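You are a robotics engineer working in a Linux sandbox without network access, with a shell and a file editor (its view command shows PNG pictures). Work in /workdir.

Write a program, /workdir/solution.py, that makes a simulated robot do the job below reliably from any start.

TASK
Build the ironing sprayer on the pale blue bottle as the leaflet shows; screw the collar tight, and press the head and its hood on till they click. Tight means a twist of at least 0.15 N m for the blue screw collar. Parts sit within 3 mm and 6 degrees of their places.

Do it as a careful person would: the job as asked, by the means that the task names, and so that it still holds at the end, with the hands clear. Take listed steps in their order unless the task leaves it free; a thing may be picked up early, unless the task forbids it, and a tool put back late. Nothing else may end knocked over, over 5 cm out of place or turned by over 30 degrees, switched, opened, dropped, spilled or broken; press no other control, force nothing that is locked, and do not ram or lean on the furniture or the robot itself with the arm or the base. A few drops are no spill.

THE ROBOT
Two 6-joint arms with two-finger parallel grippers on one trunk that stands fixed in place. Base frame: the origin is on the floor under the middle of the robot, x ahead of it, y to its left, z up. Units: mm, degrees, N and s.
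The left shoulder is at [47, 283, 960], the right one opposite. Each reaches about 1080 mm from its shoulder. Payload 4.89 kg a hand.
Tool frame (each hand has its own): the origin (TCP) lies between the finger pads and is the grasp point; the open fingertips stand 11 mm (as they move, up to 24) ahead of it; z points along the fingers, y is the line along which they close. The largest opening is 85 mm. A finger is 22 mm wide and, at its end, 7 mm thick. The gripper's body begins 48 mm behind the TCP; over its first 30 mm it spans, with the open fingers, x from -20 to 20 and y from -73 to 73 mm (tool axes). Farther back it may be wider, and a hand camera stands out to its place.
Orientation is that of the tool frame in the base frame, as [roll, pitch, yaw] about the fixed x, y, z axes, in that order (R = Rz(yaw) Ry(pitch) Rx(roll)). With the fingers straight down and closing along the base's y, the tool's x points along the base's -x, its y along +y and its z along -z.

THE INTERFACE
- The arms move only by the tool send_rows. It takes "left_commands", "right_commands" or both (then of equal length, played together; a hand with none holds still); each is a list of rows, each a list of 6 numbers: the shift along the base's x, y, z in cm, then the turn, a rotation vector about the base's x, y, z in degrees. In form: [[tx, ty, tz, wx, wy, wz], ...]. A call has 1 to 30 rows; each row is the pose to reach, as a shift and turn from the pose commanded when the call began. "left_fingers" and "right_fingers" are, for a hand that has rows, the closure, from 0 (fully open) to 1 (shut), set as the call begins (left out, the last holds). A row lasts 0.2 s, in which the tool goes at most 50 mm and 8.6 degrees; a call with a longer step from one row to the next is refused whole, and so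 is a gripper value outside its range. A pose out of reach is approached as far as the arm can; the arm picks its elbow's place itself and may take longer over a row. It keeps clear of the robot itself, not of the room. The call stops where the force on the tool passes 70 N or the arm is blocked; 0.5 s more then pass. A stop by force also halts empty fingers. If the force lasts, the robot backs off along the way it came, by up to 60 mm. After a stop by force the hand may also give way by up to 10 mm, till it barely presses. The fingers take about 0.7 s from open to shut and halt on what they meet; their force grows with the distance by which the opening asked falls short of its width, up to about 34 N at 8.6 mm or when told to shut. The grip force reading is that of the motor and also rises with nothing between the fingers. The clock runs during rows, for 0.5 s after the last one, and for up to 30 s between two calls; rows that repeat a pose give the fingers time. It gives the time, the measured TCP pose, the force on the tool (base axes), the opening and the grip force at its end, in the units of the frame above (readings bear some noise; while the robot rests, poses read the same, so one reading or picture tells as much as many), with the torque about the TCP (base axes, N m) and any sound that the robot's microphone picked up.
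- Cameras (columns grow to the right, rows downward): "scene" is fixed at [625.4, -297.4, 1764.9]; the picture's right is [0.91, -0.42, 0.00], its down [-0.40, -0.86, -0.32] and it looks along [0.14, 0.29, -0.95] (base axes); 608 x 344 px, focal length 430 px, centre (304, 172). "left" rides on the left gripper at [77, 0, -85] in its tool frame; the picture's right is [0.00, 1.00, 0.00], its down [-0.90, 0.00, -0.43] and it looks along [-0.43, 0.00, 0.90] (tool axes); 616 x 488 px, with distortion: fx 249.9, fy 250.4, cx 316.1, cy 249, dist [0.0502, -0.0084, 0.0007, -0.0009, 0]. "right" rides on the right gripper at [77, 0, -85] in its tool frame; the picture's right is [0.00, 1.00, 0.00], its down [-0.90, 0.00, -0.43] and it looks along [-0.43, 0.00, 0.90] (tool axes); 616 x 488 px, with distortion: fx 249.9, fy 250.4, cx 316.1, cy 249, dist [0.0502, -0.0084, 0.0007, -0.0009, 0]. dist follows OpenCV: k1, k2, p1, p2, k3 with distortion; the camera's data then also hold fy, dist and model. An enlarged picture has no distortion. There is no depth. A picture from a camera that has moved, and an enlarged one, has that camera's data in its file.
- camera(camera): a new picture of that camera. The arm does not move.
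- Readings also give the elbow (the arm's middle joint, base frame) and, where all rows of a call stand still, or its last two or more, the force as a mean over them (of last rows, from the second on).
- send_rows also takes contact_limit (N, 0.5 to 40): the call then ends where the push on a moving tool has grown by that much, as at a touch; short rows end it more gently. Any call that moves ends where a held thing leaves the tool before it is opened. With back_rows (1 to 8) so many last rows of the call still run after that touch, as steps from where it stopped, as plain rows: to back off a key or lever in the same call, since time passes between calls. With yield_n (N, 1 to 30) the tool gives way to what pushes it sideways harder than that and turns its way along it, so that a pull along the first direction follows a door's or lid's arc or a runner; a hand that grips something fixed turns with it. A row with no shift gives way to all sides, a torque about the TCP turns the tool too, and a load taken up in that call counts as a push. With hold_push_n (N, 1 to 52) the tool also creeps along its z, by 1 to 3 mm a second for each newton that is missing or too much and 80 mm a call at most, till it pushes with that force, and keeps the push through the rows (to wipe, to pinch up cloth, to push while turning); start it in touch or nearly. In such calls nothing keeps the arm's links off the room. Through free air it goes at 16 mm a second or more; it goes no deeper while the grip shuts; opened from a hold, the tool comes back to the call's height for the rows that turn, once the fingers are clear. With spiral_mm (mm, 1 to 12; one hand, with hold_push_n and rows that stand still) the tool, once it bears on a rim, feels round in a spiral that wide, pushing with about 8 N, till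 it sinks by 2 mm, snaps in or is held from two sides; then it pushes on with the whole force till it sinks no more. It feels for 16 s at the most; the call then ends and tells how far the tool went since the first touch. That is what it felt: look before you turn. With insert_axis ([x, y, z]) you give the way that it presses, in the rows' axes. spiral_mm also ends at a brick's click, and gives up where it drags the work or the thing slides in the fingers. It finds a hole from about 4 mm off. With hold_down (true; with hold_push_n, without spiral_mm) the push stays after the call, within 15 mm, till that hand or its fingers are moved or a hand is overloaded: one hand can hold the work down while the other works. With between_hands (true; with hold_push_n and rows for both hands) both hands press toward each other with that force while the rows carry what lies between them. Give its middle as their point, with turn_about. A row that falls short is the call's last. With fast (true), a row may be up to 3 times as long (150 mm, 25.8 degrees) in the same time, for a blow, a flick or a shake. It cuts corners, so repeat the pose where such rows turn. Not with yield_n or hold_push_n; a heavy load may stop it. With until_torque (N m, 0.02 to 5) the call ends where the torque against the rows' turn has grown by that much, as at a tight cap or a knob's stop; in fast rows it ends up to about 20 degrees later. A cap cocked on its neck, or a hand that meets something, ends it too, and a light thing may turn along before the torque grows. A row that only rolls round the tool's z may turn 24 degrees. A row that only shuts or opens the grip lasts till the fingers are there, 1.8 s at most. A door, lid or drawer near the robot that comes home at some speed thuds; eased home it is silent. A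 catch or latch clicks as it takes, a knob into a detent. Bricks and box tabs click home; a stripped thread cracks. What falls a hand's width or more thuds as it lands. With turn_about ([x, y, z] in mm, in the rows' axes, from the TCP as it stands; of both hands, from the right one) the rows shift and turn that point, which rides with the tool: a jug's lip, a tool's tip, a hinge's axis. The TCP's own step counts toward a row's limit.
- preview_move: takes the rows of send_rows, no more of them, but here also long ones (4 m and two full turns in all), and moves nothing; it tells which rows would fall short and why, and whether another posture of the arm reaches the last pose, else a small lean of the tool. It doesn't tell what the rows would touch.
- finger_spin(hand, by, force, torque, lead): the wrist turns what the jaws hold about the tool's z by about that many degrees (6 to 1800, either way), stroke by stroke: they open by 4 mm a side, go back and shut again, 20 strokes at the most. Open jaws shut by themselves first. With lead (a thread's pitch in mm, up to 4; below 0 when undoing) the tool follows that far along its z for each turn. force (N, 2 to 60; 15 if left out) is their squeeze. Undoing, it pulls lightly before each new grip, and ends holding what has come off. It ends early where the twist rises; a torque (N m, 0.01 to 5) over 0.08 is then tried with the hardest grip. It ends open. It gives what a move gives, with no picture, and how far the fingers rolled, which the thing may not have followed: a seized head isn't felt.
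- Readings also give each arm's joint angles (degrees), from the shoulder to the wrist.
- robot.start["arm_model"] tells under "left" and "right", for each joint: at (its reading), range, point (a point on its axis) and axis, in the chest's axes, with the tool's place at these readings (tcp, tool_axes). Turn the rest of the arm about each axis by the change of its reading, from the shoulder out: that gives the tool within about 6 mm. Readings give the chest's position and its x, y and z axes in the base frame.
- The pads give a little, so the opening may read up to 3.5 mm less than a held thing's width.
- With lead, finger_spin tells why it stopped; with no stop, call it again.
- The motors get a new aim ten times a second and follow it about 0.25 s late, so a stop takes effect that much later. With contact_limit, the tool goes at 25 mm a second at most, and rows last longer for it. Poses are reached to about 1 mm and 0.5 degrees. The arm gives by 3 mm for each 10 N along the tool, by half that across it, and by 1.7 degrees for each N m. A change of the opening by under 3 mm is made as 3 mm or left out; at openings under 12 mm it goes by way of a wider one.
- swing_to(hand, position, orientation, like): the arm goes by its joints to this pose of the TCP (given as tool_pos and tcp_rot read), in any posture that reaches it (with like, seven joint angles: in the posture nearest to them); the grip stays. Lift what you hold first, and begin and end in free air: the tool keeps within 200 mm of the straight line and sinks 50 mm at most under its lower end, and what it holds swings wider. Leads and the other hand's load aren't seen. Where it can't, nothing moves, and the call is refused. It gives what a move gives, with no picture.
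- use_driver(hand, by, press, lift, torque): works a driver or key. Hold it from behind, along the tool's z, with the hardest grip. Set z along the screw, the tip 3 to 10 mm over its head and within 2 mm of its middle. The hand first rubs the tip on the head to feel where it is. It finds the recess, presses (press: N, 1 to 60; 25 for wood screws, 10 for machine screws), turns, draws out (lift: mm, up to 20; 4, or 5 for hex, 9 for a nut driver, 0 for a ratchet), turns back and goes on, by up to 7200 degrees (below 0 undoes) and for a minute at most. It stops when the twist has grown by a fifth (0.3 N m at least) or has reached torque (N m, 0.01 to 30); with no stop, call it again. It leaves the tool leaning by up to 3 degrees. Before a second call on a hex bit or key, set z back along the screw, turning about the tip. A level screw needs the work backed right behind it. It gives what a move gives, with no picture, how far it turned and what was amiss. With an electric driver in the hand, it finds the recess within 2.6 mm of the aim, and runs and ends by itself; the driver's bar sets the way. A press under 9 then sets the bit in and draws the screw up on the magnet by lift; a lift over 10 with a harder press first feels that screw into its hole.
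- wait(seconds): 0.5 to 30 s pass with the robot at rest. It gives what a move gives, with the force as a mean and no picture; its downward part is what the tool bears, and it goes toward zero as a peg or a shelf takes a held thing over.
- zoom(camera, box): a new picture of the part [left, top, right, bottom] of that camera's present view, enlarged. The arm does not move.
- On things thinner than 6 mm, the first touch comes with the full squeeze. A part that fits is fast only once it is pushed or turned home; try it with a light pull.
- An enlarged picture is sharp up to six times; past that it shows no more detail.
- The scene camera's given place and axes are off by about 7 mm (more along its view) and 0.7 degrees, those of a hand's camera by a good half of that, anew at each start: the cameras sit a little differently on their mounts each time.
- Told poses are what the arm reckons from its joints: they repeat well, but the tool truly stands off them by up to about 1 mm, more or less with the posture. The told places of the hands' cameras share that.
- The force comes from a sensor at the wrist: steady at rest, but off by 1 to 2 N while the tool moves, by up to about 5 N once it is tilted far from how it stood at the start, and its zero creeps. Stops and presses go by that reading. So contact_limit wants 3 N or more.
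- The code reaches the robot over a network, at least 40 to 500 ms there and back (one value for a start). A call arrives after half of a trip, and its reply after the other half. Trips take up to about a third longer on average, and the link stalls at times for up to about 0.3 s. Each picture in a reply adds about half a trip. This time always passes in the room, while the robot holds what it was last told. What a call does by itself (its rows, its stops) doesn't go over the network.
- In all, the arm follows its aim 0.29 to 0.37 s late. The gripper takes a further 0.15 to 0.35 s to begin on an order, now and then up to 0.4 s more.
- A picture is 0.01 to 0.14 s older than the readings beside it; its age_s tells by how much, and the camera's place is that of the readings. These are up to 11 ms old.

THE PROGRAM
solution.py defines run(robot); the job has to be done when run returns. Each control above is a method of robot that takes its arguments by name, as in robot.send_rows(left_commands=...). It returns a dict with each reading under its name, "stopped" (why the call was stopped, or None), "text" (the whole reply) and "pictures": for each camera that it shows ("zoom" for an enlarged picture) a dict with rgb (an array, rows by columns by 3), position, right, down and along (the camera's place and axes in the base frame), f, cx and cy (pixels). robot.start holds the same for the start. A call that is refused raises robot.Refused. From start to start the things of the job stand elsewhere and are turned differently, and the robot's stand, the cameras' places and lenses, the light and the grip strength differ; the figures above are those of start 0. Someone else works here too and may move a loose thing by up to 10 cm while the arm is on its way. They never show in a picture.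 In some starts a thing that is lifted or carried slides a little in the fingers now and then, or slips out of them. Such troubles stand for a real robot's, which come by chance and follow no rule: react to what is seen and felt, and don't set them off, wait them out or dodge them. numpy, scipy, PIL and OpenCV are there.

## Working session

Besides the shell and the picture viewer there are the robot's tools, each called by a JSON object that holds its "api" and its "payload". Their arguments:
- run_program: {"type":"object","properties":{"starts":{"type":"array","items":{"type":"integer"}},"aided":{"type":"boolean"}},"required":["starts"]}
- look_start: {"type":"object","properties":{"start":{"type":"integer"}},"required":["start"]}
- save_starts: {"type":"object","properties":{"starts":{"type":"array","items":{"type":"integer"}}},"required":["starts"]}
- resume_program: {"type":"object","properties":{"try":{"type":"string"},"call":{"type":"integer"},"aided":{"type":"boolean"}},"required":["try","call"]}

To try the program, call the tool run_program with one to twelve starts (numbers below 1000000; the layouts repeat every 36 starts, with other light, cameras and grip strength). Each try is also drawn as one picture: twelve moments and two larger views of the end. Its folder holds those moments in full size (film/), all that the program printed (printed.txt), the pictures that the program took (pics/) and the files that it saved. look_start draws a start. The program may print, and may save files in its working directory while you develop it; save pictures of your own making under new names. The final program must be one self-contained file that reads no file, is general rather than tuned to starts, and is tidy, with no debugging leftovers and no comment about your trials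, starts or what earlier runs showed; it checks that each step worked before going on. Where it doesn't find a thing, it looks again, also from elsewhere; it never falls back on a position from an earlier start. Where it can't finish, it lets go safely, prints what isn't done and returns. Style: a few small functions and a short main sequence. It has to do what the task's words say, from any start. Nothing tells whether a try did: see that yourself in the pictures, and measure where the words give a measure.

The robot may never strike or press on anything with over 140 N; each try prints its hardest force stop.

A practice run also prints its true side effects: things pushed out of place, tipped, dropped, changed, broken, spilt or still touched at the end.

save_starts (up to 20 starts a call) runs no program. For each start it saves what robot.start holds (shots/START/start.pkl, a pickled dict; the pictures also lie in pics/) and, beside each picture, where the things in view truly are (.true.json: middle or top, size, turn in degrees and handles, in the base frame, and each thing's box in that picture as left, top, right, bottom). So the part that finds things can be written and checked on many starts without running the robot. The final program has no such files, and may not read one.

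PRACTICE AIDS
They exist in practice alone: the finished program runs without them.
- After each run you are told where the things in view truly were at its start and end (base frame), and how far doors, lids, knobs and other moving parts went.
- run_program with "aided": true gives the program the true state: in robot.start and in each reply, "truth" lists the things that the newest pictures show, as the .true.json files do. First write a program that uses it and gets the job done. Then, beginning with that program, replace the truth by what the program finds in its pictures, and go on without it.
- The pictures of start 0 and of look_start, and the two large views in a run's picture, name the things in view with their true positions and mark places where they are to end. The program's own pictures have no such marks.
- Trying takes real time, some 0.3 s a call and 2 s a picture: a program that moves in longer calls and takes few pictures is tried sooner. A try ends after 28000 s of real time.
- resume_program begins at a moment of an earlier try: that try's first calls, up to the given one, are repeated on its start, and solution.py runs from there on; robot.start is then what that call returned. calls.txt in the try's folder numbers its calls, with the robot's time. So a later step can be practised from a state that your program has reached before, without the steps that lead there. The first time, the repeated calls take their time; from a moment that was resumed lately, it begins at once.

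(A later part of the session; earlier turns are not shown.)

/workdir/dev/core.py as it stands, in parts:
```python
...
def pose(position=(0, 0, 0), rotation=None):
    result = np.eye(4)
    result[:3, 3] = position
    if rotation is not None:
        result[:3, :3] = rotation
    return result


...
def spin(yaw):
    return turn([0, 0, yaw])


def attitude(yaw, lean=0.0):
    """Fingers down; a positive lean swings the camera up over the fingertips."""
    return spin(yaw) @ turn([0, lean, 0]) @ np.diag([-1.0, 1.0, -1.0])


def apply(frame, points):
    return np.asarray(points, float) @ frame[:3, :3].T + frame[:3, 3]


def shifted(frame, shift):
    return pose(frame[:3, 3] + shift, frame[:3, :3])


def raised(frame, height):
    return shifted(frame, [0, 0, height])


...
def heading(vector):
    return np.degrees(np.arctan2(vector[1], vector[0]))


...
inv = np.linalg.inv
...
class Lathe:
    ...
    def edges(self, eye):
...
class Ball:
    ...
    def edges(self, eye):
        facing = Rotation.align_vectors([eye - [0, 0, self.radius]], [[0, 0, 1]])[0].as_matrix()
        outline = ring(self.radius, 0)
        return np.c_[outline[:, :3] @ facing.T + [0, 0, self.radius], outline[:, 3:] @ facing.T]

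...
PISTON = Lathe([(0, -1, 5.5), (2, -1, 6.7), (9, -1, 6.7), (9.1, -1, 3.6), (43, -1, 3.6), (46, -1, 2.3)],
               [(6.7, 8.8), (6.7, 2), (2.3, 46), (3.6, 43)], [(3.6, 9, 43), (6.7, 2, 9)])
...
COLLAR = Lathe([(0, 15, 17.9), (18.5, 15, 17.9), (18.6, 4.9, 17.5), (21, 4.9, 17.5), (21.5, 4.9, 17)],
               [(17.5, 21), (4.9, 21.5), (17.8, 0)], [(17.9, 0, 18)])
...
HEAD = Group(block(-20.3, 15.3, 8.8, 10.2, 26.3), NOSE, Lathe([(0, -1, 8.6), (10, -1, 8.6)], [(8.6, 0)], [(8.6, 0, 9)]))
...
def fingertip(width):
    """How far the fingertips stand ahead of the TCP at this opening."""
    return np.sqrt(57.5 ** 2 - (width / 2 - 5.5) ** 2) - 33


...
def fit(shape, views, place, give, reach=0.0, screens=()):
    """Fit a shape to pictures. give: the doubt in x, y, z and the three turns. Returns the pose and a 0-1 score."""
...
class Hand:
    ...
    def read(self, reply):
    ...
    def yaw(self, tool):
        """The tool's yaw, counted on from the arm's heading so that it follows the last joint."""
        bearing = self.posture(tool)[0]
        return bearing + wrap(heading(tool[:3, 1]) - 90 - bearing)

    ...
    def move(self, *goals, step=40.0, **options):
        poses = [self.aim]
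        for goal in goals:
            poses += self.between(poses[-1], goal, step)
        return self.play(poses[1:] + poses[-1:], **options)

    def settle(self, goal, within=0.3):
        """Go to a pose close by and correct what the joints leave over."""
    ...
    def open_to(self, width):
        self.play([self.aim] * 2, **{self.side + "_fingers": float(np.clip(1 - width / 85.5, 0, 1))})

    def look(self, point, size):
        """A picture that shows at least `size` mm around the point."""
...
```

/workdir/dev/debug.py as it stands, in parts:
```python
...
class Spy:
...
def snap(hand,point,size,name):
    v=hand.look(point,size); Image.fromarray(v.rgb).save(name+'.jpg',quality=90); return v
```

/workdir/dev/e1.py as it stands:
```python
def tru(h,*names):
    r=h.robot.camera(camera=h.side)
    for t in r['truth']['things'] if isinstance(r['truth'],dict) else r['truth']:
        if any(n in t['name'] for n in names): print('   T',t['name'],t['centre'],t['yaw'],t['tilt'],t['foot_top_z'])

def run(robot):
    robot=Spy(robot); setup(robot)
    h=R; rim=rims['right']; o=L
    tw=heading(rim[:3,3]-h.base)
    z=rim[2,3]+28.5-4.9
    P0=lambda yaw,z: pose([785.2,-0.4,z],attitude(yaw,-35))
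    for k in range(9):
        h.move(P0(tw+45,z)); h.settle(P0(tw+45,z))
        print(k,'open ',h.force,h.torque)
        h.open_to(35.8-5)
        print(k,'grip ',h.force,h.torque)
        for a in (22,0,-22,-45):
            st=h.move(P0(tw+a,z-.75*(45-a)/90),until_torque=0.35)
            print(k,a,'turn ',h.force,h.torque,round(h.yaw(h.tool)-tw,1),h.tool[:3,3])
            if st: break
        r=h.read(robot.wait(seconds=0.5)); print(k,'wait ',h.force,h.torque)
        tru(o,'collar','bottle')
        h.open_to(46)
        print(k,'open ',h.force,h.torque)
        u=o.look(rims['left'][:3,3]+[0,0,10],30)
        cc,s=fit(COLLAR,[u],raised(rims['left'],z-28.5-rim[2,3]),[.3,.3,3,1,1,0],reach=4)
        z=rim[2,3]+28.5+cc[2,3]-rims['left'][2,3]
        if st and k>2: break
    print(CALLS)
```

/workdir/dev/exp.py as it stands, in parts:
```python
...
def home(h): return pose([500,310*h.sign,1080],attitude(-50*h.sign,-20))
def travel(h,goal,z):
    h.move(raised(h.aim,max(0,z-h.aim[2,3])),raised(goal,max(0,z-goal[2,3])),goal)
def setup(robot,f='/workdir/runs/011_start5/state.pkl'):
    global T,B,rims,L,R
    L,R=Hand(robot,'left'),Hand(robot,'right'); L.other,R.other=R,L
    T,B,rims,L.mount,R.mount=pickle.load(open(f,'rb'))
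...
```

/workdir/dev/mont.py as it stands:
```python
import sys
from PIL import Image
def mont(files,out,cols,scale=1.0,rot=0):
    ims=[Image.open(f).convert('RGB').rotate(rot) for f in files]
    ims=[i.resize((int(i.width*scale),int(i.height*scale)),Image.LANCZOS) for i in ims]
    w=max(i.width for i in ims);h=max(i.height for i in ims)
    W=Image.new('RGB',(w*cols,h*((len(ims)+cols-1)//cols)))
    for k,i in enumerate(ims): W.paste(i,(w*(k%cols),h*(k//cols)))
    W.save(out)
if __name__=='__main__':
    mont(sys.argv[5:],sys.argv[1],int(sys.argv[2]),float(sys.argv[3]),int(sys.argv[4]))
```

{"api": "resume_program", "payload": {"try": "014_start5", "call": 320, "aided": true}}

```text
start 5: the program ran to its end; ended at 631 s after 100 calls; force stops 0; side effects: none; picture: runs/015_start5/film.png
truly, at the start (base frame, mm): black neck seal middle [665.0, 110.0, 774.0], turned -90.0 degrees; white pump barrel middle [606.0, 134.0, 788.0], turned 65.0 degrees; long dip tube middle [665.0, 240.0, 802.0], turned -90.0 degrees; steel valve ball middle [770.0, 120.0, 782.0], turned -90.0 degrees; steel return spring middle [713.0, -14.0, 774.0], turned 129.0 degrees; green pump piston middle [701.0, 133.0, 785.0], turned -85.0 degrees; yellow guide bush middle [665.0, -110.0, 774.0], turned -90.0 degrees; blue trigger middle [775.0, -119.0, 806.0], turned -90.0 degrees; red spray nozzle middle [775.0, -205.0, 784.0], turned -90.0 degrees; blue screw collar middle [644.0, -177.0, 773.0], turned -105.0 degrees; white spray head middle [665.0, -259.0, 789.0], turned -90.0 degrees; blue head hood middle [792.0, -311.0, 773.0], turned 38.0 degrees; pale blue sprayer bottle middle [785.0, 0.0, 824.0], turned -90.0 degrees
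truly, at the end (base frame, mm): green pump piston middle [785.0, 0.0, 900.0], turned -85.0 degrees; yellow guide bush middle [785.0, 0.0, 892.0], turned -87.0 degrees; blue trigger middle [775.0, -119.0, 806.0], turned -90.0 degrees; red spray nozzle middle [775.0, -205.0, 784.0], turned -90.0 degrees; blue screw collar middle [785.0, 0.0, 888.0], turned -178.0 degrees; white spray head middle [665.0, -259.0, 789.0], turned -90.0 degrees; blue head hood middle [792.0, -311.0, 773.0], turned 38.0 degrees; pale blue sprayer bottle middle [785.0, 0.0, 824.0], turned -90.0 degrees; sprayer work board middle [740.0, 0.0, 794.0], turned -90.0 degrees; sprayer leaflet middle [1110.0, 0.0, 883.0], turned -90.0 degrees
.   -0.5 908.6]
4 -45 turn  [-1.9  0.4  0.2] [ 0.07 -0.15  0.01] -45.1 [784.9  -0.2 908.3]
4 wait  [-2.1  0.3  0.4] [ 0.05 -0.16  0.01]
   T blue screw collar [785.0, 0.0, 889.0] -55.0 0 [878.0, 900.0]
   T pale blue sprayer bottle [785.0, 0.0, 825.0] -93.0 0 [762.0, 887.0]
4 open  [-2.1  0.   0.2] [ 0.01 -0.22 -0.01]
  fit005_COLLAR by run: [784.95   0.43 879.  ] d=[ 0.02  0.03 -0.83] up=[0.47 0.07] yaw=-0.0 score 0.96
5 open  [-1.1  1.5 -0.4] [-0.16 -0.13 -0.11]
5 grip  [-2.   2.2 -0.8] [-0.12  0.03 -0.07]
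5 22 turn  [-1.   2.2  0. ] [-0.08 -0.17 -0.14] 22.0 [784.9   0.1 907.8]
5 0 turn  [-1.6  3.2  0.8] [ 0.14 -0.11 -0.16] 0.1 [784.8  -0.1 907.6]
5 -22 turn  [-2.   0.5  0.3] [ 0.1  -0.25 -0.05] -22.0 [784.7  -0.3 907.5]
5 -45 turn  [-1.5  1.8  0.9] [ 0.22 -0.15  0.  ] -45.0 [785.   -0.1 907.3]
5 wait  [-1.5  1.9  1.2] [ 0.25 -0.16  0.02]
   T blue screw collar [784.0, 0.0, 888.0] -145.0 0 [877.0, 899.0]
   T pale blue sprayer bottle [785.0, 0.0, 825.0] -93.0 0 [762.0, 888.0]
5 open  [-1.7  0.1  0.6] [ 0.01 -0.14 -0.02]
  fit006_COLLAR by run: [784.77   0.37 878.4 ] d=[-0.16 -0.03 -0.6 ] up=[0.43 0.18] yaw=-0.0 score 0.90
6 open  [-1.   2.  -0.9] [-0.17 -0.13 -0.11]
6 grip  [-1.1  2.3  1.3] [-0.15 -0.13 -0.12]
6 22 turn  [-0.1  0.7  1.5] [-0.07 -0.21 -0.05] 22.0 [785.   -0.4 908.1]
6 0 turn  [-1.8  0.4  0.5] [-0.15 -0.2  -0.01] 0.2 [785.3  -0.7 907.4]
6 -22 turn  [-0.4  1.3  0.6] [ 0.18 -0.09  0.2 ] -21.4 [785.4  -0.4 907.4]
6 -45 turn  [-0.4 -1.2  1.1] [-0.05 -0.25  0.26] -44.4 [785.8  -0.4 907.2]
6 wait  [-0.6 -1.1  1.6] [-0.08 -0.27  0.2 ]
   T blue screw collar [784.0, 0.0, 888.0] 179.0 1 [877.0, 899.0]
   T pale blue sprayer bottle [784.0, 0.0, 825.0] -93.0 1 [762.0, 888.0]
6 open  [-2.4  0.1  0. ] [-0.03 -0.26 -0.02]
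  fit007_COLLAR by run: [784.9    0.42 878.03] d=[-0.04  0.02 -0.37] up=[0.47 0.19] yaw=-0.0 score 0.84
7 open  [-1.1  2.  -0.1] [-0.22 -0.13 -0.13]
7 grip  [-1.5  1.7 -0.6] [-0.16 -0.17 -0.14]
  [96 send_rows t=627.4] stopped in row 3 (right hand): the torque grew by the amount asked; the commanded pose is now the measured one
7 22 turn  [-0.9  1.4 -0.6] [-0.15 -0.1  -0.11] 39.1 [785.1   0.7 906.5]
7 wait  [-0.8  1.8 -0.6] [-0.13 -0.05 -0.1 ]
   T blue screw collar [785.0, 0.0, 888.0] -178.0 0 [877.0, 898.0]
   T pale blue sprayer bottle [785.0, 0.0, 825.0] -90.0 0 [762.0, 887.0]
7 open  [-0.7  1.7 -0.4] [-0.18 -0.08 -0.11]
  fit008_COLLAR by run: [784.93   0.45 877.53] d=[-0.01  0.05 -0.5 ] up=[-0.42 -1.24] yaw=-0.0 score 0.75
[100]
```

```bash
cd /workdir && cat runs/015_start5/printed.txt | head -80; cd runs/015_start5;  python3 ../../dev/mont.py m.png 4 0.55 0 fit00*.jpg
```

```text
0 open  [-1.9  1.8  0.3] [-0.24 -0.22 -0.18]
0 grip  [-1.7  1.7  0.3] [-0.22 -0.19 -0.17]
0 22 turn  [-2.4  1.1  0.2] [-0.16 -0.18 -0.19] 21.9 [784.8  -0.4 911.4]
0 0 turn  [-2.4  1.5  0.7] [-0.07 -0.05 -0.15] 0.0 [784.9  -0.5 911.2]
0 -22 turn  [-2.4 -0.7  0.9] [ 0.   -0.24 -0.04] -22.0 [784.9  -0.  911. ]
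0 -45 turn  [-1.8  1.1  1.4] [ 0.18 -0.2   0.06] -45.0 [784.9  -0.4 910.9]
0 wait  [-2.   0.8  1.4] [ 0.1  -0.18  0.03]
   T blue screw collar [785.0, 0.0, 892.0] -55.0 0 [881.0, 902.0]
   T pale blue sprayer bottle [785.0, 0.0, 825.0] -93.0 0 [762.0, 887.0]
0 open  [-2.3  0.   1.3] [ 0.02 -0.14  0.02]
  fit001_COLLAR by run: [785.03   0.46 881.91] d=[ 0.1   0.06 -0.29] up=[0.42 0.05] yaw=-0.0 score 0.91
1 open  [-1.   1.1 -0.5] [-0.1  -0.11 -0.1 ]
1 grip  [-1.1  1.2 -0.1] [-0.14 -0.11 -0.11]
1 22 turn  [-1.6  1.6  0.8] [-0.12 -0.09 -0.13] 22.1 [784.8   0.1 911.1]
1 0 turn  [-2.2  1.7  0.9] [ 0.01 -0.2  -0.15] -0.3 [784.9  -0.4 911. ]
1 -22 turn  [-0.8  0.9  0.7] [ 0.25 -0.2  -0.01] -22.1 [785.   -0.1 910.7]
1 -45 turn  [-1.3  1.6  1.3] [ 0.28 -0.24  0.04] -45.0 [785.3  -0.4 910.6]
1 wait  [-1.5  1.3  1.4] [ 0.31 -0.24  0.06]
   T blue screw collar [784.0, 0.0, 891.0] -145.0 0 [880.0, 902.0]
   T pale blue sprayer bottle [785.0, 0.0, 825.0] -92.0 0 [762.0, 887.0]
1 open  [-2.9 -0.1  1.1] [ 0.02 -0.24  0.02]
  fit002_COLLAR by run: [784.66   0.33 881.32] d=[-0.28 -0.06 -0.59] up=[0.53 0.08] yaw=-0.0 score 0.85
2 open  [-1.3  2.7 -0.2] [-0.3  -0.13 -0.15]
2 grip  [-1.5  2.5  0. ] [-0.29 -0.15 -0.16]
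2 22 turn  [-2.9  1.   0. ] [-0.11 -0.24 -0.23] 22.0 [785.1  -0.  910. ]
2 0 turn  [-1.3  1.8  0.8] [-0.1  -0.2  -0.18] 0.1 [785.1  -0.1 909.9]
2 -22 turn  [-2.   2.3  1.1] [ 0.04 -0.18 -0.13] -22.0 [784.6  -0.  909.8]
2 -45 turn  [-1.8  0.9  0.5] [ 0.15 -0.25  0.02] -45.1 [785.4   0.1 909.5]
2 wait  [-2.   1.   0.6] [ 0.17 -0.26  0.03]
   T blue screw collar [785.0, 0.0, 890.0] 125.0 0 [879.0, 901.0]
   T pale blue sprayer bottle [785.0, 0.0, 825.0] -93.0 0 [762.0, 887.0]
2 open  [-2.3 -0.3  0.6] [ 0.04 -0.2   0.02]
  fit003_COLLAR by run: [785.     0.45 880.37] d=[ 0.07  0.06 -0.95] up=[0.65 0.02] yaw=-0.0 score 0.94
3 open  [-1.1  1.9  0.3] [-0.27 -0.11 -0.13]
3 grip  [-1.3  2.3 -0.2] [-0.26 -0.14 -0.16]
3 22 turn  [-1.4  1.1  0. ] [-0.18 -0.21 -0.18] 22.1 [785.3  -0.1 909.5]
3 0 turn  [-1.7  0.9  0.6] [-0.11 -0.18 -0.13] 0.1 [785.4  -0.6 909.4]
3 -22 turn  [-1.3  0.3  0.7] [ 0.02 -0.25 -0.05] -22.0 [785.2  -0.6 909.2]
3 -45 turn  [-1.6  0.7  0.8] [ 0.16 -0.22  0.06] -45.0 [785.2  -0.3 909. ]
3 wait  [-1.6  0.4  0.7] [ 0.14 -0.2   0.03]
   T blue screw collar [785.0, 0.0, 889.0] 35.0 0 [879.0, 900.0]
   T pale blue sprayer bottle [785.0, 0.0, 825.0] -93.0 0 [762.0, 887.0]
3 open  [-2.  -0.5  0.9] [ 0.06 -0.14  0.03]
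  fit004_COLLAR by run: [784.87   0.4  879.83] d=[-0.06  0.01 -0.54] up=[0.36 0.21] yaw=-0.0 score 0.86
4 open  [-1.8  1.7 -0.6] [-0.16 -0.22 -0.18]
4 grip  [-1.6  1.7 -0.6] [-0.16 -0.2  -0.17]
4 22 turn  [-0.5  1.1  0.6] [-0.28 -0.11 -0.15] 21.8 [785.3  -0.4 908.9]
4 0 turn  [-1.9 -0.2  0.6] [-0.11 -0.2  -0.12] -0.0 [785.2  -0.7 908.7]
4 -22 turn  [-2.  -0.2 -0.2] [ 0.02 -0.35 -0.03] -22.2 [785.   -0.5 908.6]
4 -45 turn  [-1.9  0.4  0.2] [ 0.07 -0.15  0.01] -45.1 [784.9  -0.2 908.3]
4 wait  [-2.1  0.3  0.4] [ 0.05 -0.16  0.01]
   T blue screw collar [785.0, 0.0, 889.0] -55.0 0 [878.0, 900.0]
   T pale blue sprayer bottle [785.0, 0.0, 825.0] -93.0 0 [762.0, 887.0]
4 open  [-2.1  0.   0.2] [ 0.01 -0.22 -0.01]
  fit005_COLLAR by run: [784.95   0.43 879.  ] d=[ 0.02  0.03 -0.83] up=[0.47 0.07] yaw=-0.0 score 0.96
5 open  [-1.1  1.5 -0.4] [-0.16 -0.13 -0.11]
5 grip  [-2.   2.2 -0.8] [-0.12  0.03 -0.07]
5 22 turn  [-1.   2.2  0. ] [-0.08 -0.17 -0.14] 22.0 [784.9   0.1 907.8]
5 0 turn  [-1.6  3.2  0.8] [ 0.14 -0.11 -0.16] 0.1 [784.8  -0.1 907.6]
5 -22 turn  [-2.   0.5  0.3] [ 0.1  -0.25 -0.05] -22.0 [784.7  -0.3 907.5]
5 -45 turn  [-1.5  1.8  0.9] [ 0.22 -0.15  0.  ] -45.0 [785.   -0.1 907.3]
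5 wait  [-1.5  1.9  1.2] [ 0.25 -0.16  0.02]
   T blue screw collar [784.0, 0.0, 888.0] -145.0 0 [877.0, 899.0]
   T pale blue sprayer bottle [785.0, 0.0, 825.0] -93.0 0 [762.0, 888.0]
5 open  [-1.7  0.1  0.6] [ 0.01 -0.14 -0.02]
  fit006_COLLAR by run: [784.77   0.37 878.4 ] d=[-0.16 -0.03 -0.6 ] up=[0.43 0.18] yaw=-0.0 score 0.90
6 open  [-1.   2.  -0.9] [-0.17 -0.13 -0.11]
6 grip  [-1.1  2.3  1.3] [-0.15 -0.13 -0.12]
6 22 turn  [-0.1  0.7  1.5] [-0.07 -0.21 -0.05] 22.0 [785.   -0.4 908.1]
6 0 turn  [-1.8  0.4  0.5] [-0.15 -0.2  -0.01] 0.2 [785.3  -0.7 907.4]
6 -22 turn  [-0.4  1.3  0.6] [ 0.18 -0.09  0.2 ] -21.4 [785.4  -0.4 907.4]
6 -45 turn  [-0.4 -1.2  1.1] [-0.05 -0.25  0.26] -44.4 [785.8  -0.4 907.2]
6 wait  [-0.6 -1.1  1.6] [-0.08 -0.27  0.2 ]
   T blue screw collar [784.0, 0.0, 888.0] 179.0 1 [877.0, 899.0]
   T pale blue sprayer bottle [784.0, 0.0, 825.0] -93.0 1 [762.0, 888.0]
6 open  [-2.4  0.1  0. ] [-0.03 -0.26 -0.02]
  fit007_COLLAR by run: [784.9    0.42 878.03] d=[-0.04  0.02 -0.37] up=[0.47 0.19] yaw=-0.0 score 0.84
7 open  [-1.1  2.  -0.1] [-0.22 -0.13 -0.13]
7 grip  [-1.5  1.7 -0.6] [-0.16 -0.17 -0.14]
  [96 send_rows t=627.4] stopped in row 3 (right hand): the torque grew by the amount asked; the commanded pose is now the measured one
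```

View /workdir/runs/015_start5/m.png

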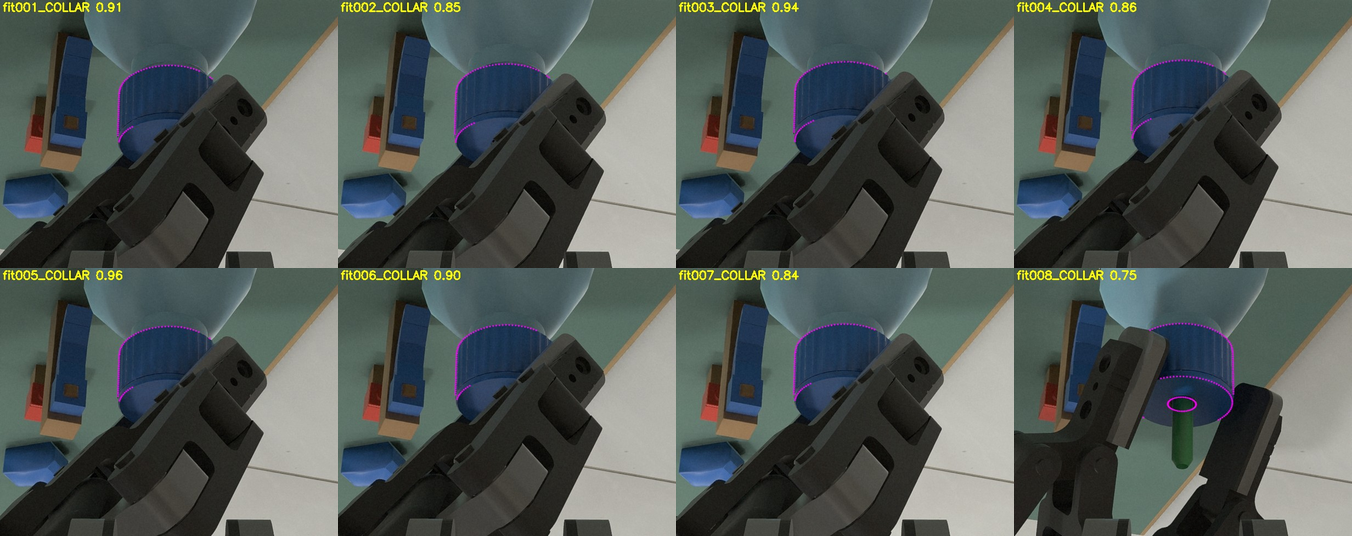

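```bash
cd /workdir && python3 - <<'E'
s=open('dev/e1.py').read()
s=s[:s.index('def run(robot):')]+'''
def run(robot):
    robot=Spy(robot); setup(robot)
    h=R; rim=rims['right']; o=L
    tw=heading(rim[:3,3]-h.base)
    z=rim[2,3]+28.5-9.5
    P0=lambda yaw,z: pose([785.2,-0.4,z],attitude(yaw,-35))
    for k,sq in enumerate((4,5,6.5,8,12,30)):
        h.move(P0(tw+10,z)); h.settle(P0(tw+10,z))
        print(k,'open ',h.force,h.torque)
        h.open_to(35.8-sq)
        print(k,'grip ',h.width,h.reply['right_grasp_force'],h.force,h.torque)
        for a in (6,2,-2,-6,-12,-24):
            st=h.move(P0(tw+a,z))
            print(k,a,'turn ',h.force,h.torque,round(h.yaw(h.tool)-tw,1),h.tool[:3,3])
            if st: break
        tru(o,'collar','bottle')
        h.open_to(46)
        print(k,'open ',h.force,h.torque)
        tru(o,'collar','bottle')
    print(CALLS)
'''
open('dev/e1.py','w').write(s)
E
cat dev/core.py dev/debug.py dev/exp.py dev/e1.py > solution.py; tail -2 runs/015_start5/calls.txt
```

```text
419 630.3 s send_rows
420 630.5 s zoom
```

{"api": "resume_program", "payload": {"try": "015_start5", "call": 420, "aided": true}}

```text
start 5: the program ran to its end; ended at 740 s after 90 calls; force stops 0; side effects: none; picture: runs/016_start5/film.png
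truly, at the start (base frame, mm): black neck seal middle [665.0, 110.0, 774.0], turned -90.0 degrees; white pump barrel middle [606.0, 134.0, 788.0], turned 65.0 degrees; long dip tube middle [665.0, 240.0, 802.0], turned -90.0 degrees; steel valve ball middle [770.0, 120.0, 782.0], turned -90.0 degrees; steel return spring middle [713.0, -14.0, 774.0], turned 129.0 degrees; green pump piston middle [701.0, 133.0, 785.0], turned -85.0 degrees; yellow guide bush middle [665.0, -110.0, 774.0], turned -90.0 degrees; blue trigger middle [775.0, -119.0, 806.0], turned -90.0 degrees; red spray nozzle middle [775.0, -205.0, 784.0], turned -90.0 degrees; blue screw collar middle [644.0, -177.0, 773.0], turned -105.0 degrees; white spray head middle [665.0, -259.0, 789.0], turned -90.0 degrees; blue head hood middle [792.0, -311.0, 773.0], turned 38.0 degrees; pale blue sprayer bottle middle [785.0, 0.0, 824.0], turned -90.0 degrees
truly, at the end (base frame, mm): green pump piston middle [785.0, 0.0, 900.0], turned -92.0 degrees; yellow guide bush middle [785.0, 0.0, 892.0], turned -97.0 degrees; blue trigger middle [775.0, -119.0, 806.0], turned -90.0 degrees; red spray nozzle middle [775.0, -205.0, 784.0], turned -90.0 degrees; blue screw collar middle [785.0, 0.0, 888.0], turned 169.0 degrees; white spray head middle [665.0, -259.0, 789.0], turned -90.0 degrees; blue head hood middle [792.0, -311.0, 773.0], turned 38.0 degrees; pale blue sprayer bottle middle [785.0, 0.0, 824.0], turned -93.0 degrees; sprayer work board middle [740.0, 0.0, 794.0], turned -90.0 degrees; sprayer leaflet middle [1110.0, 0.0, 883.0], turned -90.0 degrees
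0.1] [-0.14 -0.24 -0.21]
3 6 turn  [-3.5  1.4  1.2] [-0.26 -0.07  0.34] 7.0 [785.1  -0.4 906.4]
3 2 turn  [-0.7  2.   0.8] [ 0.04 -0.16  0.35] 3.1 [785.5  -0.1 906.4]
3 -2 turn  [-3.9  2.7  0.9] [0.01 0.01 0.38] -0.9 [784.9  -0.9 906.3]
3 -6 turn  [-3.1  1.7  0.7] [-0.15 -0.1   0.19] -5.3 [785.8  -0.4 906.1]
3 -12 turn  [-2.3 -0.3  0.4] [-0.08 -0.22  0.22] -11.6 [785.9  -0.5 906.3]
3 -24 turn  [1.5 1.1 0.5] [-0.01 -0.16  0.44] -23.0 [786.3   0.1 906.9]
   T blue screw collar [784.0, 0.0, 888.0] 172.0 1 [877.0, 899.0]
   T pale blue sprayer bottle [784.0, 0.0, 825.0] -93.0 1 [762.0, 888.0]
3 open  [-2.5  0.2  0.5] [-0.01 -0.24 -0.07]
   T blue screw collar [785.0, 0.0, 888.0] 173.0 0 [877.0, 898.0]
   T pale blue sprayer bottle [785.0, 0.0, 824.0] -92.0 0 [762.0, 887.0]
4 open  [-1.8  1.5  0.2] [-0.18 -0.17 -0.21]
4 grip  34.9 30.4 [-1.8  1.5  0.4] [-0.17 -0.18 -0.19]
4 6 turn  [-1.6 -0.1  0.3] [-0.23 -0.35  0.34] 6.9 [785.5  -0.6 906.9]
4 2 turn  [0.9 2.8 0.9] [-0.07 -0.2   0.37] 3.0 [785.6   0.1 907. ]
4 -2 turn  [-0.3  2.8  1.1] [-0.02 -0.06  0.41] -1.0 [785.6  -0.1 907. ]
4 -6 turn  [-2.8  0.8  0.1] [ 0.06 -0.02  0.43] -4.9 [785.3  -0.2 907. ]
4 -12 turn  [-3.8  1.4  0.6] [-0.02 -0.01  0.25] -11.4 [785.2  -0.7 906.9]
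4 -24 turn  [0.2 1.9 0.5] [-0.01 -0.24  0.36] -23.1 [785.9  -0.7 907. ]
   T blue screw collar [784.0, -1.0, 888.0] 169.0 1 [877.0, 899.0]
   T pale blue sprayer bottle [784.0, 0.0, 825.0] -93.0 1 [762.0, 888.0]
4 open  [-1.8  0.3  0.3] [-0.04 -0.15 -0.08]
   T blue screw collar [785.0, 0.0, 888.0] 170.0 0 [877.0, 898.0]
   T pale blue sprayer bottle [785.0, 0.0, 824.0] -92.0 0 [762.0, 887.0]
5 open  [-1.9  1.6  0. ] [-0.19 -0.2  -0.21]
5 grip  35.2 31.2 [-1.6  0.9 -0.4] [-0.12 -0.2  -0.16]
5 6 turn  [ 0.   1.2 -0.3] [-0.19 -0.18  0.22] 6.8 [785.5  -0.  906.7]
5 2 turn  [-1.3  1.1  0. ] [-0.17 -0.2   0.34] 2.9 [785.   -0.5 907. ]
5 -2 turn  [-0.1  2.6  1. ] [ 0.06 -0.02  0.48] -0.9 [785.3  -0.2 906.8]
5 -6 turn  [-3.9  0.5  0.4] [ 0.08 -0.03  0.47] -5.1 [785.   -0.2 906.8]
5 -12 turn  [-1.3  0.9 -0.1] [ 0.16 -0.14  0.33] -11.5 [785.4  -0.4 906.7]
5 -24 turn  [0.8 1.7 1.4] [-0.08 -0.27  0.27] -23.3 [785.9  -0.9 906.8]
   T blue screw collar [784.0, -1.0, 888.0] 168.0 0 [877.0, 899.0]
   T pale blue sprayer bottle [785.0, 0.0, 825.0] -93.0 0 [762.0, 888.0]
5 open  [-2.1 -0.2  0.2] [ 0.02 -0.2  -0.03]
   T blue screw collar [785.0, 0.0, 888.0] 169.0 0 [877.0, 898.0]
   T pale blue sprayer bottle [785.0, 0.0, 824.0] -93.0 0 [762.0, 887.0]
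[90]
```

```bash
cd /workdir && cat runs/016_start5/printed.txt
```

```text
0 open  [-1.3  1.4  0. ] [-0.17 -0.14 -0.18]
0 grip  35.5 15.0 [-1.2  2.   2.6] [-0.2  -0.12 -0.18]
0 6 turn  [-1.3  0.7  3.6] [-0.16 -0.11  0.02] 6.3 [784.8  -0.4 907.4]
0 2 turn  [-2.8  1.3  0.4] [-0.11 -0.13  0.07] 2.4 [785.1  -0.5 907.3]
0 -2 turn  [-2.6 -0.1  0.3] [-0.22 -0.08  0.05] -1.5 [784.6  -0.6 907.3]
0 -6 turn  [-1.8  1.5  0.8] [-0.1  -0.13  0.  ] -5.7 [785.5  -0.2 907.2]
0 -12 turn  [0.8 1.4 2.3] [-0.22 -0.31 -0.07] -11.8 [785.8   0.1 907.5]
0 -24 turn  [-2.1  0.5  0.8] [-0.02 -0.15  0.17] -23.7 [785.1  -0.2 907.1]
   T blue screw collar [785.0, 0.0, 888.0] 178.0 0 [877.0, 899.0]
   T pale blue sprayer bottle [785.0, 0.0, 825.0] -93.0 0 [762.0, 887.0]
0 open  [-2.   0.5  0.2] [-0.05 -0.18 -0.09]
   T blue screw collar [785.0, 0.0, 888.0] 178.0 0 [877.0, 898.0]
   T pale blue sprayer bottle [785.0, 0.0, 824.0] -93.0 0 [762.0, 887.0]
1 open  [-1.6  0.6 -0.3] [-0.07 -0.18 -0.15]
1 grip  34.9 14.8 [-1.5  0.7  0.2] [-0.1  -0.15 -0.15]
1 6 turn  [-3.8  1.6  0.4] [-0.08  0.07  0.13] 6.5 [785.1  -0.5 905.9]
1 2 turn  [-3.1  0.2  0.6] [-0.14 -0.15  0.19] 2.5 [785.4  -0.5 906.1]
1 -2 turn  [-3.1  0.   0.3] [-0.18 -0.14  0.11] -1.5 [785.1  -0.5 906.3]
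1 -6 turn  [-1.4  0.   0.6] [-0.02 -0.18  0.08] -5.8 [785.4  -0.1 906.4]
1 -12 turn  [0.3 1.1 0.3] [-0.17 -0.23 -0.04] -11.8 [785.6  -0.5 906.6]
1 -24 turn  [0.8 1.5 0.7] [ 0.   -0.13  0.23] -23.2 [785.8  -0.1 906.8]
   T blue screw collar [783.0, 0.0, 888.0] 177.0 1 [877.0, 899.0]
   T pale blue sprayer bottle [784.0, 0.0, 825.0] -93.0 1 [762.0, 888.0]
1 open  [-1.7  0.3  0.5] [-0.06 -0.14 -0.09]
   T blue screw collar [785.0, 0.0, 888.0] 178.0 0 [877.0, 898.0]
   T pale blue sprayer bottle [785.0, 0.0, 824.0] -92.0 0 [762.0, 887.0]
2 open  [-1.9  1.2  0.6] [-0.19 -0.15 -0.19]
2 grip  35.2 20.9 [-1.  -0.1  0.8] [-0.27 -0.31 -0.16]
2 6 turn  [-3.8  1.3  0.1] [-0.12 -0.04  0.25] 7.0 [785.   -0.4 905.9]
2 2 turn  [-2.6  1.1  0.7] [-0.18  0.01  0.21] 2.5 [784.8  -0.8 906.3]
2 -2 turn  [-1.7 -0.6 -0.2] [0.02 0.   0.22] -1.4 [785.2  -0.7 906.6]
2 -6 turn  [-1.8  0.7  0. ] [-0.14 -0.35  0.03] -5.5 [785.4  -0.2 906.6]
2 -12 turn  [-0.1  1.9  0.3] [-0.14 -0.26  0.  ] -11.9 [785.4  -0.6 906.8]
2 -24 turn  [1.8 1.8 0.9] [ 0.04 -0.2   0.29] -23.3 [785.8   0.  907.1]
   T blue screw collar [782.0, 0.0, 888.0] 175.0 1 [877.0, 899.0]
   T pale blue sprayer bottle [784.0, 0.0, 825.0] -93.0 1 [762.0, 888.0]
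2 open  [-2.2  1.   1.5] [-0.13 -0.12 -0.15]
   T blue screw collar [785.0, 0.0, 888.0] 176.0 0 [877.0, 898.0]
   T pale blue sprayer bottle [785.0, 0.0, 824.0] -92.0 0 [762.0, 887.0]
3 open  [-2.4  1.2  0. ] [-0.15 -0.25 -0.22]
3 grip  34.9 29.7 [-2.4  1.1  0.1] [-0.14 -0.24 -0.21]
3 6 turn  [-3.5  1.4  1.2] [-0.26 -0.07  0.34] 7.0 [785.1  -0.4 906.4]
3 2 turn  [-0.7  2.   0.8] [ 0.04 -0.16  0.35] 3.1 [785.5  -0.1 906.4]
3 -2 turn  [-3.9  2.7  0.9] [0.01 0.01 0.38] -0.9 [784.9  -0.9 906.3]
3 -6 turn  [-3.1  1.7  0.7] [-0.15 -0.1   0.19] -5.3 [785.8  -0.4 906.1]
3 -12 turn  [-2.3 -0.3  0.4] [-0.08 -0.22  0.22] -11.6 [785.9  -0.5 906.3]
3 -24 turn  [1.5 1.1 0.5] [-0.01 -0.16  0.44] -23.0 [786.3   0.1 906.9]
   T blue screw collar [784.0, 0.0, 888.0] 172.0 1 [877.0, 899.0]
   T pale blue sprayer bottle [784.0, 0.0, 825.0] -93.0 1 [762.0, 888.0]
3 open  [-2.5  0.2  0.5] [-0.01 -0.24 -0.07]
   T blue screw collar [785.0, 0.0, 888.0] 173.0 0 [877.0, 898.0]
   T pale blue sprayer bottle [785.0, 0.0, 824.0] -92.0 0 [762.0, 887.0]
4 open  [-1.8  1.5  0.2] [-0.18 -0.17 -0.21]
4 grip  34.9 30.4 [-1.8  1.5  0.4] [-0.17 -0.18 -0.19]
4 6 turn  [-1.6 -0.1  0.3] [-0.23 -0.35  0.34] 6.9 [785.5  -0.6 906.9]
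4 2 turn  [0.9 2.8 0.9] [-0.07 -0.2   0.37] 3.0 [785.6   0.1 907. ]
4 -2 turn  [-0.3  2.8  1.1] [-0.02 -0.06  0.41] -1.0 [785.6  -0.1 907. ]
4 -6 turn  [-2.8  0.8  0.1] [ 0.06 -0.02  0.43] -4.9 [785.3  -0.2 907. ]
4 -12 turn  [-3.8  1.4  0.6] [-0.02 -0.01  0.25] -11.4 [785.2  -0.7 906.9]
4 -24 turn  [0.2 1.9 0.5] [-0.01 -0.24  0.36] -23.1 [785.9  -0.7 907. ]
   T blue screw collar [784.0, -1.0, 888.0] 169.0 1 [877.0, 899.0]
   T pale blue sprayer bottle [784.0, 0.0, 825.0] -93.0 1 [762.0, 888.0]
4 open  [-1.8  0.3  0.3] [-0.04 -0.15 -0.08]
   T blue screw collar [785.0, 0.0, 888.0] 170.0 0 [877.0, 898.0]
   T pale blue sprayer bottle [785.0, 0.0, 824.0] -92.0 0 [762.0, 887.0]
5 open  [-1.9  1.6  0. ] [-0.19 -0.2  -0.21]
5 grip  35.2 31.2 [-1.6  0.9 -0.4] [-0.12 -0.2  -0.16]
5 6 turn  [ 0.   1.2 -0.3] [-0.19 -0.18  0.22] 6.8 [785.5  -0.  906.7]
5 2 turn  [-1.3  1.1  0. ] [-0.17 -0.2   0.34] 2.9 [785.   -0.5 907. ]
5 -2 turn  [-0.1  2.6  1. ] [ 0.06 -0.02  0.48] -0.9 [785.3  -0.2 906.8]
5 -6 turn  [-3.9  0.5  0.4] [ 0.08 -0.03  0.47] -5.1 [785.   -0.2 906.8]
5 -12 turn  [-1.3  0.9 -0.1] [ 0.16 -0.14  0.33] -11.5 [785.4  -0.4 906.7]
5 -24 turn  [0.8 1.7 1.4] [-0.08 -0.27  0.27] -23.3 [785.9  -0.9 906.8]
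   T blue screw collar [784.0, -1.0, 888.0] 168.0 0 [877.0, 899.0]
   T pale blue sprayer bottle [785.0, 0.0, 825.0] -93.0 0 [762.0, 888.0]
5 open  [-2.1 -0.2  0.2] [ 0.02 -0.2  -0.03]
   T blue screw collar [785.0, 0.0, 888.0] 169.0 0 [877.0, 898.0]
   T pale blue sprayer bottle [785.0, 0.0, 824.0] -93.0 0 [762.0, 887.0]
[90]
```

```bash
cd /workdir && python3 - <<'E'
s=open('dev/e1.py').read()
head=s[:s.index('def run(robot):')]
open('dev/e0.py','w').write(head+'''
def pinch(point,width,lean,yaw=180,depth=9):
    R=attitude(yaw,lean); return pose(np.array(point)-R@[0,0,fingertip(width)-depth],R)
def take(h,shape,guess,grip,w,sq,hover=45,opening=14):
    h.open_to(w+24)
    travel(h,raised(guess@grip,hover),1000)
    v=h.look(apply(guess,shape.edges(np.array([0,0,200.]))[:,:3].mean(axis=0)),34)
    seen,s=fit(shape,[v],guess,[3,3,0,0,0,3],reach=5)
    h.open_to(w+opening)
    h.move(raised(seen@grip,15)); h.settle(seen@grip); print('at grip',h.tool[:3,3]-(seen@grip)[:3,3],h.force)
    h.open_to(w-sq); print('width',h.width,h.reply[h.side+'_grasp_force'],h.force)
    return inv(h.tool)@seen
def inhand(h,shape,held,size=34):
    v=h.look(apply(h.tool@held,shape.edges(np.array([0,0,200.]))[:,:3].mean(axis=0)),size)
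    now,s=fit(shape,[v],v.tool@held,[2,2,1,1,1,2],reach=3); return inv(v.tool)@now
''')
open('dev/e1.py','w').write('''
def run(robot):
    robot=Spy(robot); setup(robot)
    h=R; rim=rims['right']; o=L
    h.move(raised(h.aim,70),step=20); h.move(home(h))
    dz=rim[2,3]-886.5
    held=take(h,HEAD,pose([665,-269,776+dz],spin(90)),pinch([0,0,18.3],18,35),18,8)
    h.move(raised(h.aim,45),step=15)
    want=pose(rim[:3,3]+[0,0,36.5+4],spin(40))
    travel(h,shifted(want@inv(held),[0,0,6]-65*want[:3,0]),1010)
    v=h.look(rim[:3,3]+[0,0,22],26)
    c,s=fit(COLLAR,[v],raised(rim,-9.5),[2,2,.3,0,0,0],reach=3,screens=[(HEAD,h.tool@held)])
    p,s=fit(PISTON,[v],raised(c,0),[1,1,.3,0,0,0],reach=1,screens=[(HEAD,h.tool@held),(COLLAR,c)])
    held=inhand(h,HEAD,held)
    want[:2,3]=p[:2,3]
    goal=want@inv(held)
    h.move(raised(goal,6)); h.settle(goal)
    snap(o,rim[:3,3]+[0,0,35],35,'h0')
    F0=h.force
    for k in range(1,18):
        st=h.move(raised(goal,-2*k),step=2)
        print(k,st,'z',(h.tool@held)[2,3]-rim[2,3],h.force-F0)
        if k%3==0: snap(o,rim[:3,3]+[0,0,35],35,f'h{k:02d}'); tru(o,'head','piston')
        if (h.force-F0)[2]>28: break
    h.move(raised(goal,-14),step=3); print(h.force-F0)
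    h.open_to(34); snap(o,rim[:3,3]+[0,0,35],35,'h99'); tru(o,'head','piston')
    print(CALLS)
''')
E
cat dev/core.py dev/debug.py dev/exp.py dev/e0.py dev/e1.py > solution.py
```

```text
(no output)
```

{"api": "resume_program", "payload": {"try": "015_start5", "call": 420, "aided": true}}

```text
start 5: the program ran to its end; ended at 696 s after 54 calls; force stops 0; side effects: none; picture: runs/017_start5/film.png
truly, at the start (base frame, mm): black neck seal middle [665.0, 110.0, 774.0], turned -90.0 degrees; white pump barrel middle [606.0, 134.0, 788.0], turned 65.0 degrees; long dip tube middle [665.0, 240.0, 802.0], turned -90.0 degrees; steel valve ball middle [770.0, 120.0, 782.0], turned -90.0 degrees; steel return spring middle [713.0, -14.0, 774.0], turned 129.0 degrees; green pump piston middle [701.0, 133.0, 785.0], turned -85.0 degrees; yellow guide bush middle [665.0, -110.0, 774.0], turned -90.0 degrees; blue trigger middle [775.0, -119.0, 806.0], turned -90.0 degrees; red spray nozzle middle [775.0, -205.0, 784.0], turned -90.0 degrees; blue screw collar middle [644.0, -177.0, 773.0], turned -105.0 degrees; white spray head middle [665.0, -259.0, 789.0], turned -90.0 degrees; blue head hood middle [792.0, -311.0, 773.0], turned 38.0 degrees; pale blue sprayer bottle middle [785.0, 0.0, 824.0], turned -90.0 degrees
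truly, at the end (base frame, mm): green pump piston middle [785.0, 1.0, 900.0], turned -85.0 degrees; yellow guide bush middle [785.0, 0.0, 892.0], turned -87.0 degrees; blue trigger middle [775.0, -119.0, 806.0], turned -90.0 degrees; red spray nozzle middle [775.0, -205.0, 784.0], turned -90.0 degrees; blue screw collar middle [785.0, 0.0, 888.0], turned -178.0 degrees; white spray head middle [794.0, 8.0, 926.0], turned -140.0 degrees; blue head hood middle [792.0, -311.0, 773.0], turned 38.0 degrees; pale blue sprayer bottle middle [785.0, 0.0, 824.0], turned -90.0 degrees; sprayer work board middle [740.0, 0.0, 794.0], turned -90.0 degrees; sprayer leaflet middle [1110.0, 0.0, 883.0], turned -90.0 degrees
  fit001_HEAD by take: [ 665.53 -270.4   777.09] d=[ 0.53 -1.4   0.  ] up=[0. 0.] yaw=90.4 score 0.76
at grip [-0.9  -0.47  0.4 ] [-0.3  1.9 -1. ]
width 18.0 23.4 [ 0.2  1.3 -0.3]
  fit002_COLLAR by run: [784.89  -0.26 878.22] d=[-0.38  0.17  0.13] up=[0. 0.] yaw=0.0 score 0.73
  fit003_PISTON by run: [785.13  -0.02 878.21] d=[ 0.24  0.24 -0.01] up=[0. 0.] yaw=0.0 score 0.61
  fit004_HEAD by inhand: [734.84 -40.58 934.06] d=[-0.43  1.19 -0.6 ] up=[ 0.07 -0.8 ] yaw=40.0 score 0.81
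1 None z 38.68796568182995 [ 0.6 -0.1 -0.3]
2 None z 36.387965681829996 [0.7 0.  0. ]
3 None z 35.18796568182995 [ 0.6 -0.2  2. ]
   T green pump piston [785.0, 0.0, 900.0] -85.0 2 [877.0, 923.0]
   T white spray head [793.0, 7.0, 935.0] -140.0 2 [921.0, 949.0]
   T blue head hood [792.0, -311.0, 773.0] 38.0 0 [762.0, 785.0]
4 None z 33.904319878861315 [ 0.7 -0.1  2.9]
5 None z 32.820771870740714 [ 0.1 -0.3  4.7]
6 None z 32.33764297609969 [ 0.2 -0.4  7. ]
   T green pump piston [785.0, 0.0, 899.0] -85.0 2 [876.0, 923.0]
   T white spray head [793.0, 7.0, 933.0] -140.0 1 [919.0, 947.0]
   T blue head hood [792.0, -311.0, 773.0] 38.0 0 [762.0, 785.0]
7 None z 32.05429002104995 [-0.4 -0.5  9.7]
8 None z 30.771034708630623 [ 0.2 -0.9 11.1]
9 None z 30.38827678152677 [ 0.2 -0.8 13.3]
   T green pump piston [785.0, 0.0, 899.0] -85.0 1 [876.0, 922.0]
   T white spray head [793.0, 7.0, 931.0] -140.0 1 [917.0, 944.0]
   T blue head hood [792.0, -311.0, 773.0] 38.0 0 [762.0, 785.0]
10 None z 29.905216115477174 [ 0.2 -0.8 15.1]
  [40 send_rows t=681.8] heard: snap
11 None z 25.48787698783474 [ 0.7  0.1 12.4]
12 None z 25.30521611547715 [ 0.8  0.2 15.5]
   T green pump piston [785.0, 0.0, 899.0] -85.0 1 [876.0, 922.0]
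   T white spray head [794.0, 7.0, 926.0] -140.0 1 [912.0, 940.0]
   T blue head hood [792.0, -311.0, 773.0] 38.0 0 [762.0, 785.0]
13 None z 25.22225293692827 [ 0.5  0.  17.4]
14 None z 25.05709587506874 [ 0.4 -0.1 20.4]
15 None z 24.89240478102988 [ 0.7 -0.8 23.5]
   T green pump piston [785.0, 1.0, 899.0] -85.0 1 [876.0, 922.0]
   T white spray head [794.0, 7.0, 926.0] -140.0 1 [912.0, 939.0]
   T blue head hood [792.0, -311.0, 773.0] 38.0 0 [762.0, 785.0]
16 None z 24.82754633865227 [ 0.4  0.1 27. ]
17 None z 24.44589430980568 [-0.7 -0.2 29.1]
[ 0.1  0.3 -0.2]
   T green pump piston [785.0, 1.0, 900.0] -85.0 0 [877.0, 923.0]
   T white spray head [794.0, 8.0, 926.0] -140.0 3 [911.0, 941.0]
   T blue head hood [792.0, -311.0, 773.0] 38.0 0 [762.0, 785.0]
[54]
```

```bash
cd /workdir/runs/017_start5 && cat printed.txt; python3 ../../dev/mont.py m.png 4 0.55 0 fit*.jpg h*.jpg; tail -1 calls.txt
```

```text
  fit001_HEAD by take: [ 665.53 -270.4   777.09] d=[ 0.53 -1.4   0.  ] up=[0. 0.] yaw=90.4 score 0.76
at grip [-0.9  -0.47  0.4 ] [-0.3  1.9 -1. ]
width 18.0 23.4 [ 0.2  1.3 -0.3]
  fit002_COLLAR by run: [784.89  -0.26 878.22] d=[-0.38  0.17  0.13] up=[0. 0.] yaw=0.0 score 0.73
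  fit003_PISTON by run: [785.13  -0.02 878.21] d=[ 0.24  0.24 -0.01] up=[0. 0.] yaw=0.0 score 0.61
  fit004_HEAD by inhand: [734.84 -40.58 934.06] d=[-0.43  1.19 -0.6 ] up=[ 0.07 -0.8 ] yaw=40.0 score 0.81
1 None z 38.68796568182995 [ 0.6 -0.1 -0.3]
2 None z 36.387965681829996 [0.7 0.  0. ]
3 None z 35.18796568182995 [ 0.6 -0.2  2. ]
   T green pump piston [785.0, 0.0, 900.0] -85.0 2 [877.0, 923.0]
   T white spray head [793.0, 7.0, 935.0] -140.0 2 [921.0, 949.0]
   T blue head hood [792.0, -311.0, 773.0] 38.0 0 [762.0, 785.0]
4 None z 33.904319878861315 [ 0.7 -0.1  2.9]
5 None z 32.820771870740714 [ 0.1 -0.3  4.7]
6 None z 32.33764297609969 [ 0.2 -0.4  7. ]
   T green pump piston [785.0, 0.0, 899.0] -85.0 2 [876.0, 923.0]
   T white spray head [793.0, 7.0, 933.0] -140.0 1 [919.0, 947.0]
   T blue head hood [792.0, -311.0, 773.0] 38.0 0 [762.0, 785.0]
7 None z 32.05429002104995 [-0.4 -0.5  9.7]
8 None z 30.771034708630623 [ 0.2 -0.9 11.1]
9 None z 30.38827678152677 [ 0.2 -0.8 13.3]
   T green pump piston [785.0, 0.0, 899.0] -85.0 1 [876.0, 922.0]
   T white spray head [793.0, 7.0, 931.0] -140.0 1 [917.0, 944.0]
   T blue head hood [792.0, -311.0, 773.0] 38.0 0 [762.0, 785.0]
10 None z 29.905216115477174 [ 0.2 -0.8 15.1]
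  [40 send_rows t=681.8] heard: snap
11 None z 25.48787698783474 [ 0.7  0.1 12.4]
12 None z 25.30521611547715 [ 0.8  0.2 15.5]
   T green pump piston [785.0, 0.0, 899.0] -85.0 1 [876.0, 922.0]
   T white spray head [794.0, 7.0, 926.0] -140.0 1 [912.0, 940.0]
   T blue head hood [792.0, -311.0, 773.0] 38.0 0 [762.0, 785.0]
13 None z 25.22225293692827 [ 0.5  0.  17.4]
14 None z 25.05709587506874 [ 0.4 -0.1 20.4]
15 None z 24.89240478102988 [ 0.7 -0.8 23.5]
   T green pump piston [785.0, 1.0, 899.0] -85.0 1 [876.0, 922.0]
   T white spray head [794.0, 7.0, 926.0] -140.0 1 [912.0, 939.0]
   T blue head hood [792.0, -311.0, 773.0] 38.0 0 [762.0, 785.0]
16 None z 24.82754633865227 [ 0.4  0.1 27. ]
17 None z 24.44589430980568 [-0.7 -0.2 29.1]
[ 0.1  0.3 -0.2]
   T green pump piston [785.0, 1.0, 900.0] -85.0 0 [877.0, 923.0]
   T white spray head [794.0, 8.0, 926.0] -140.0 3 [911.0, 941.0]
   T blue head hood [792.0, -311.0, 773.0] 38.0 0 [762.0, 785.0]
[54]
474 695.4 s camera
```

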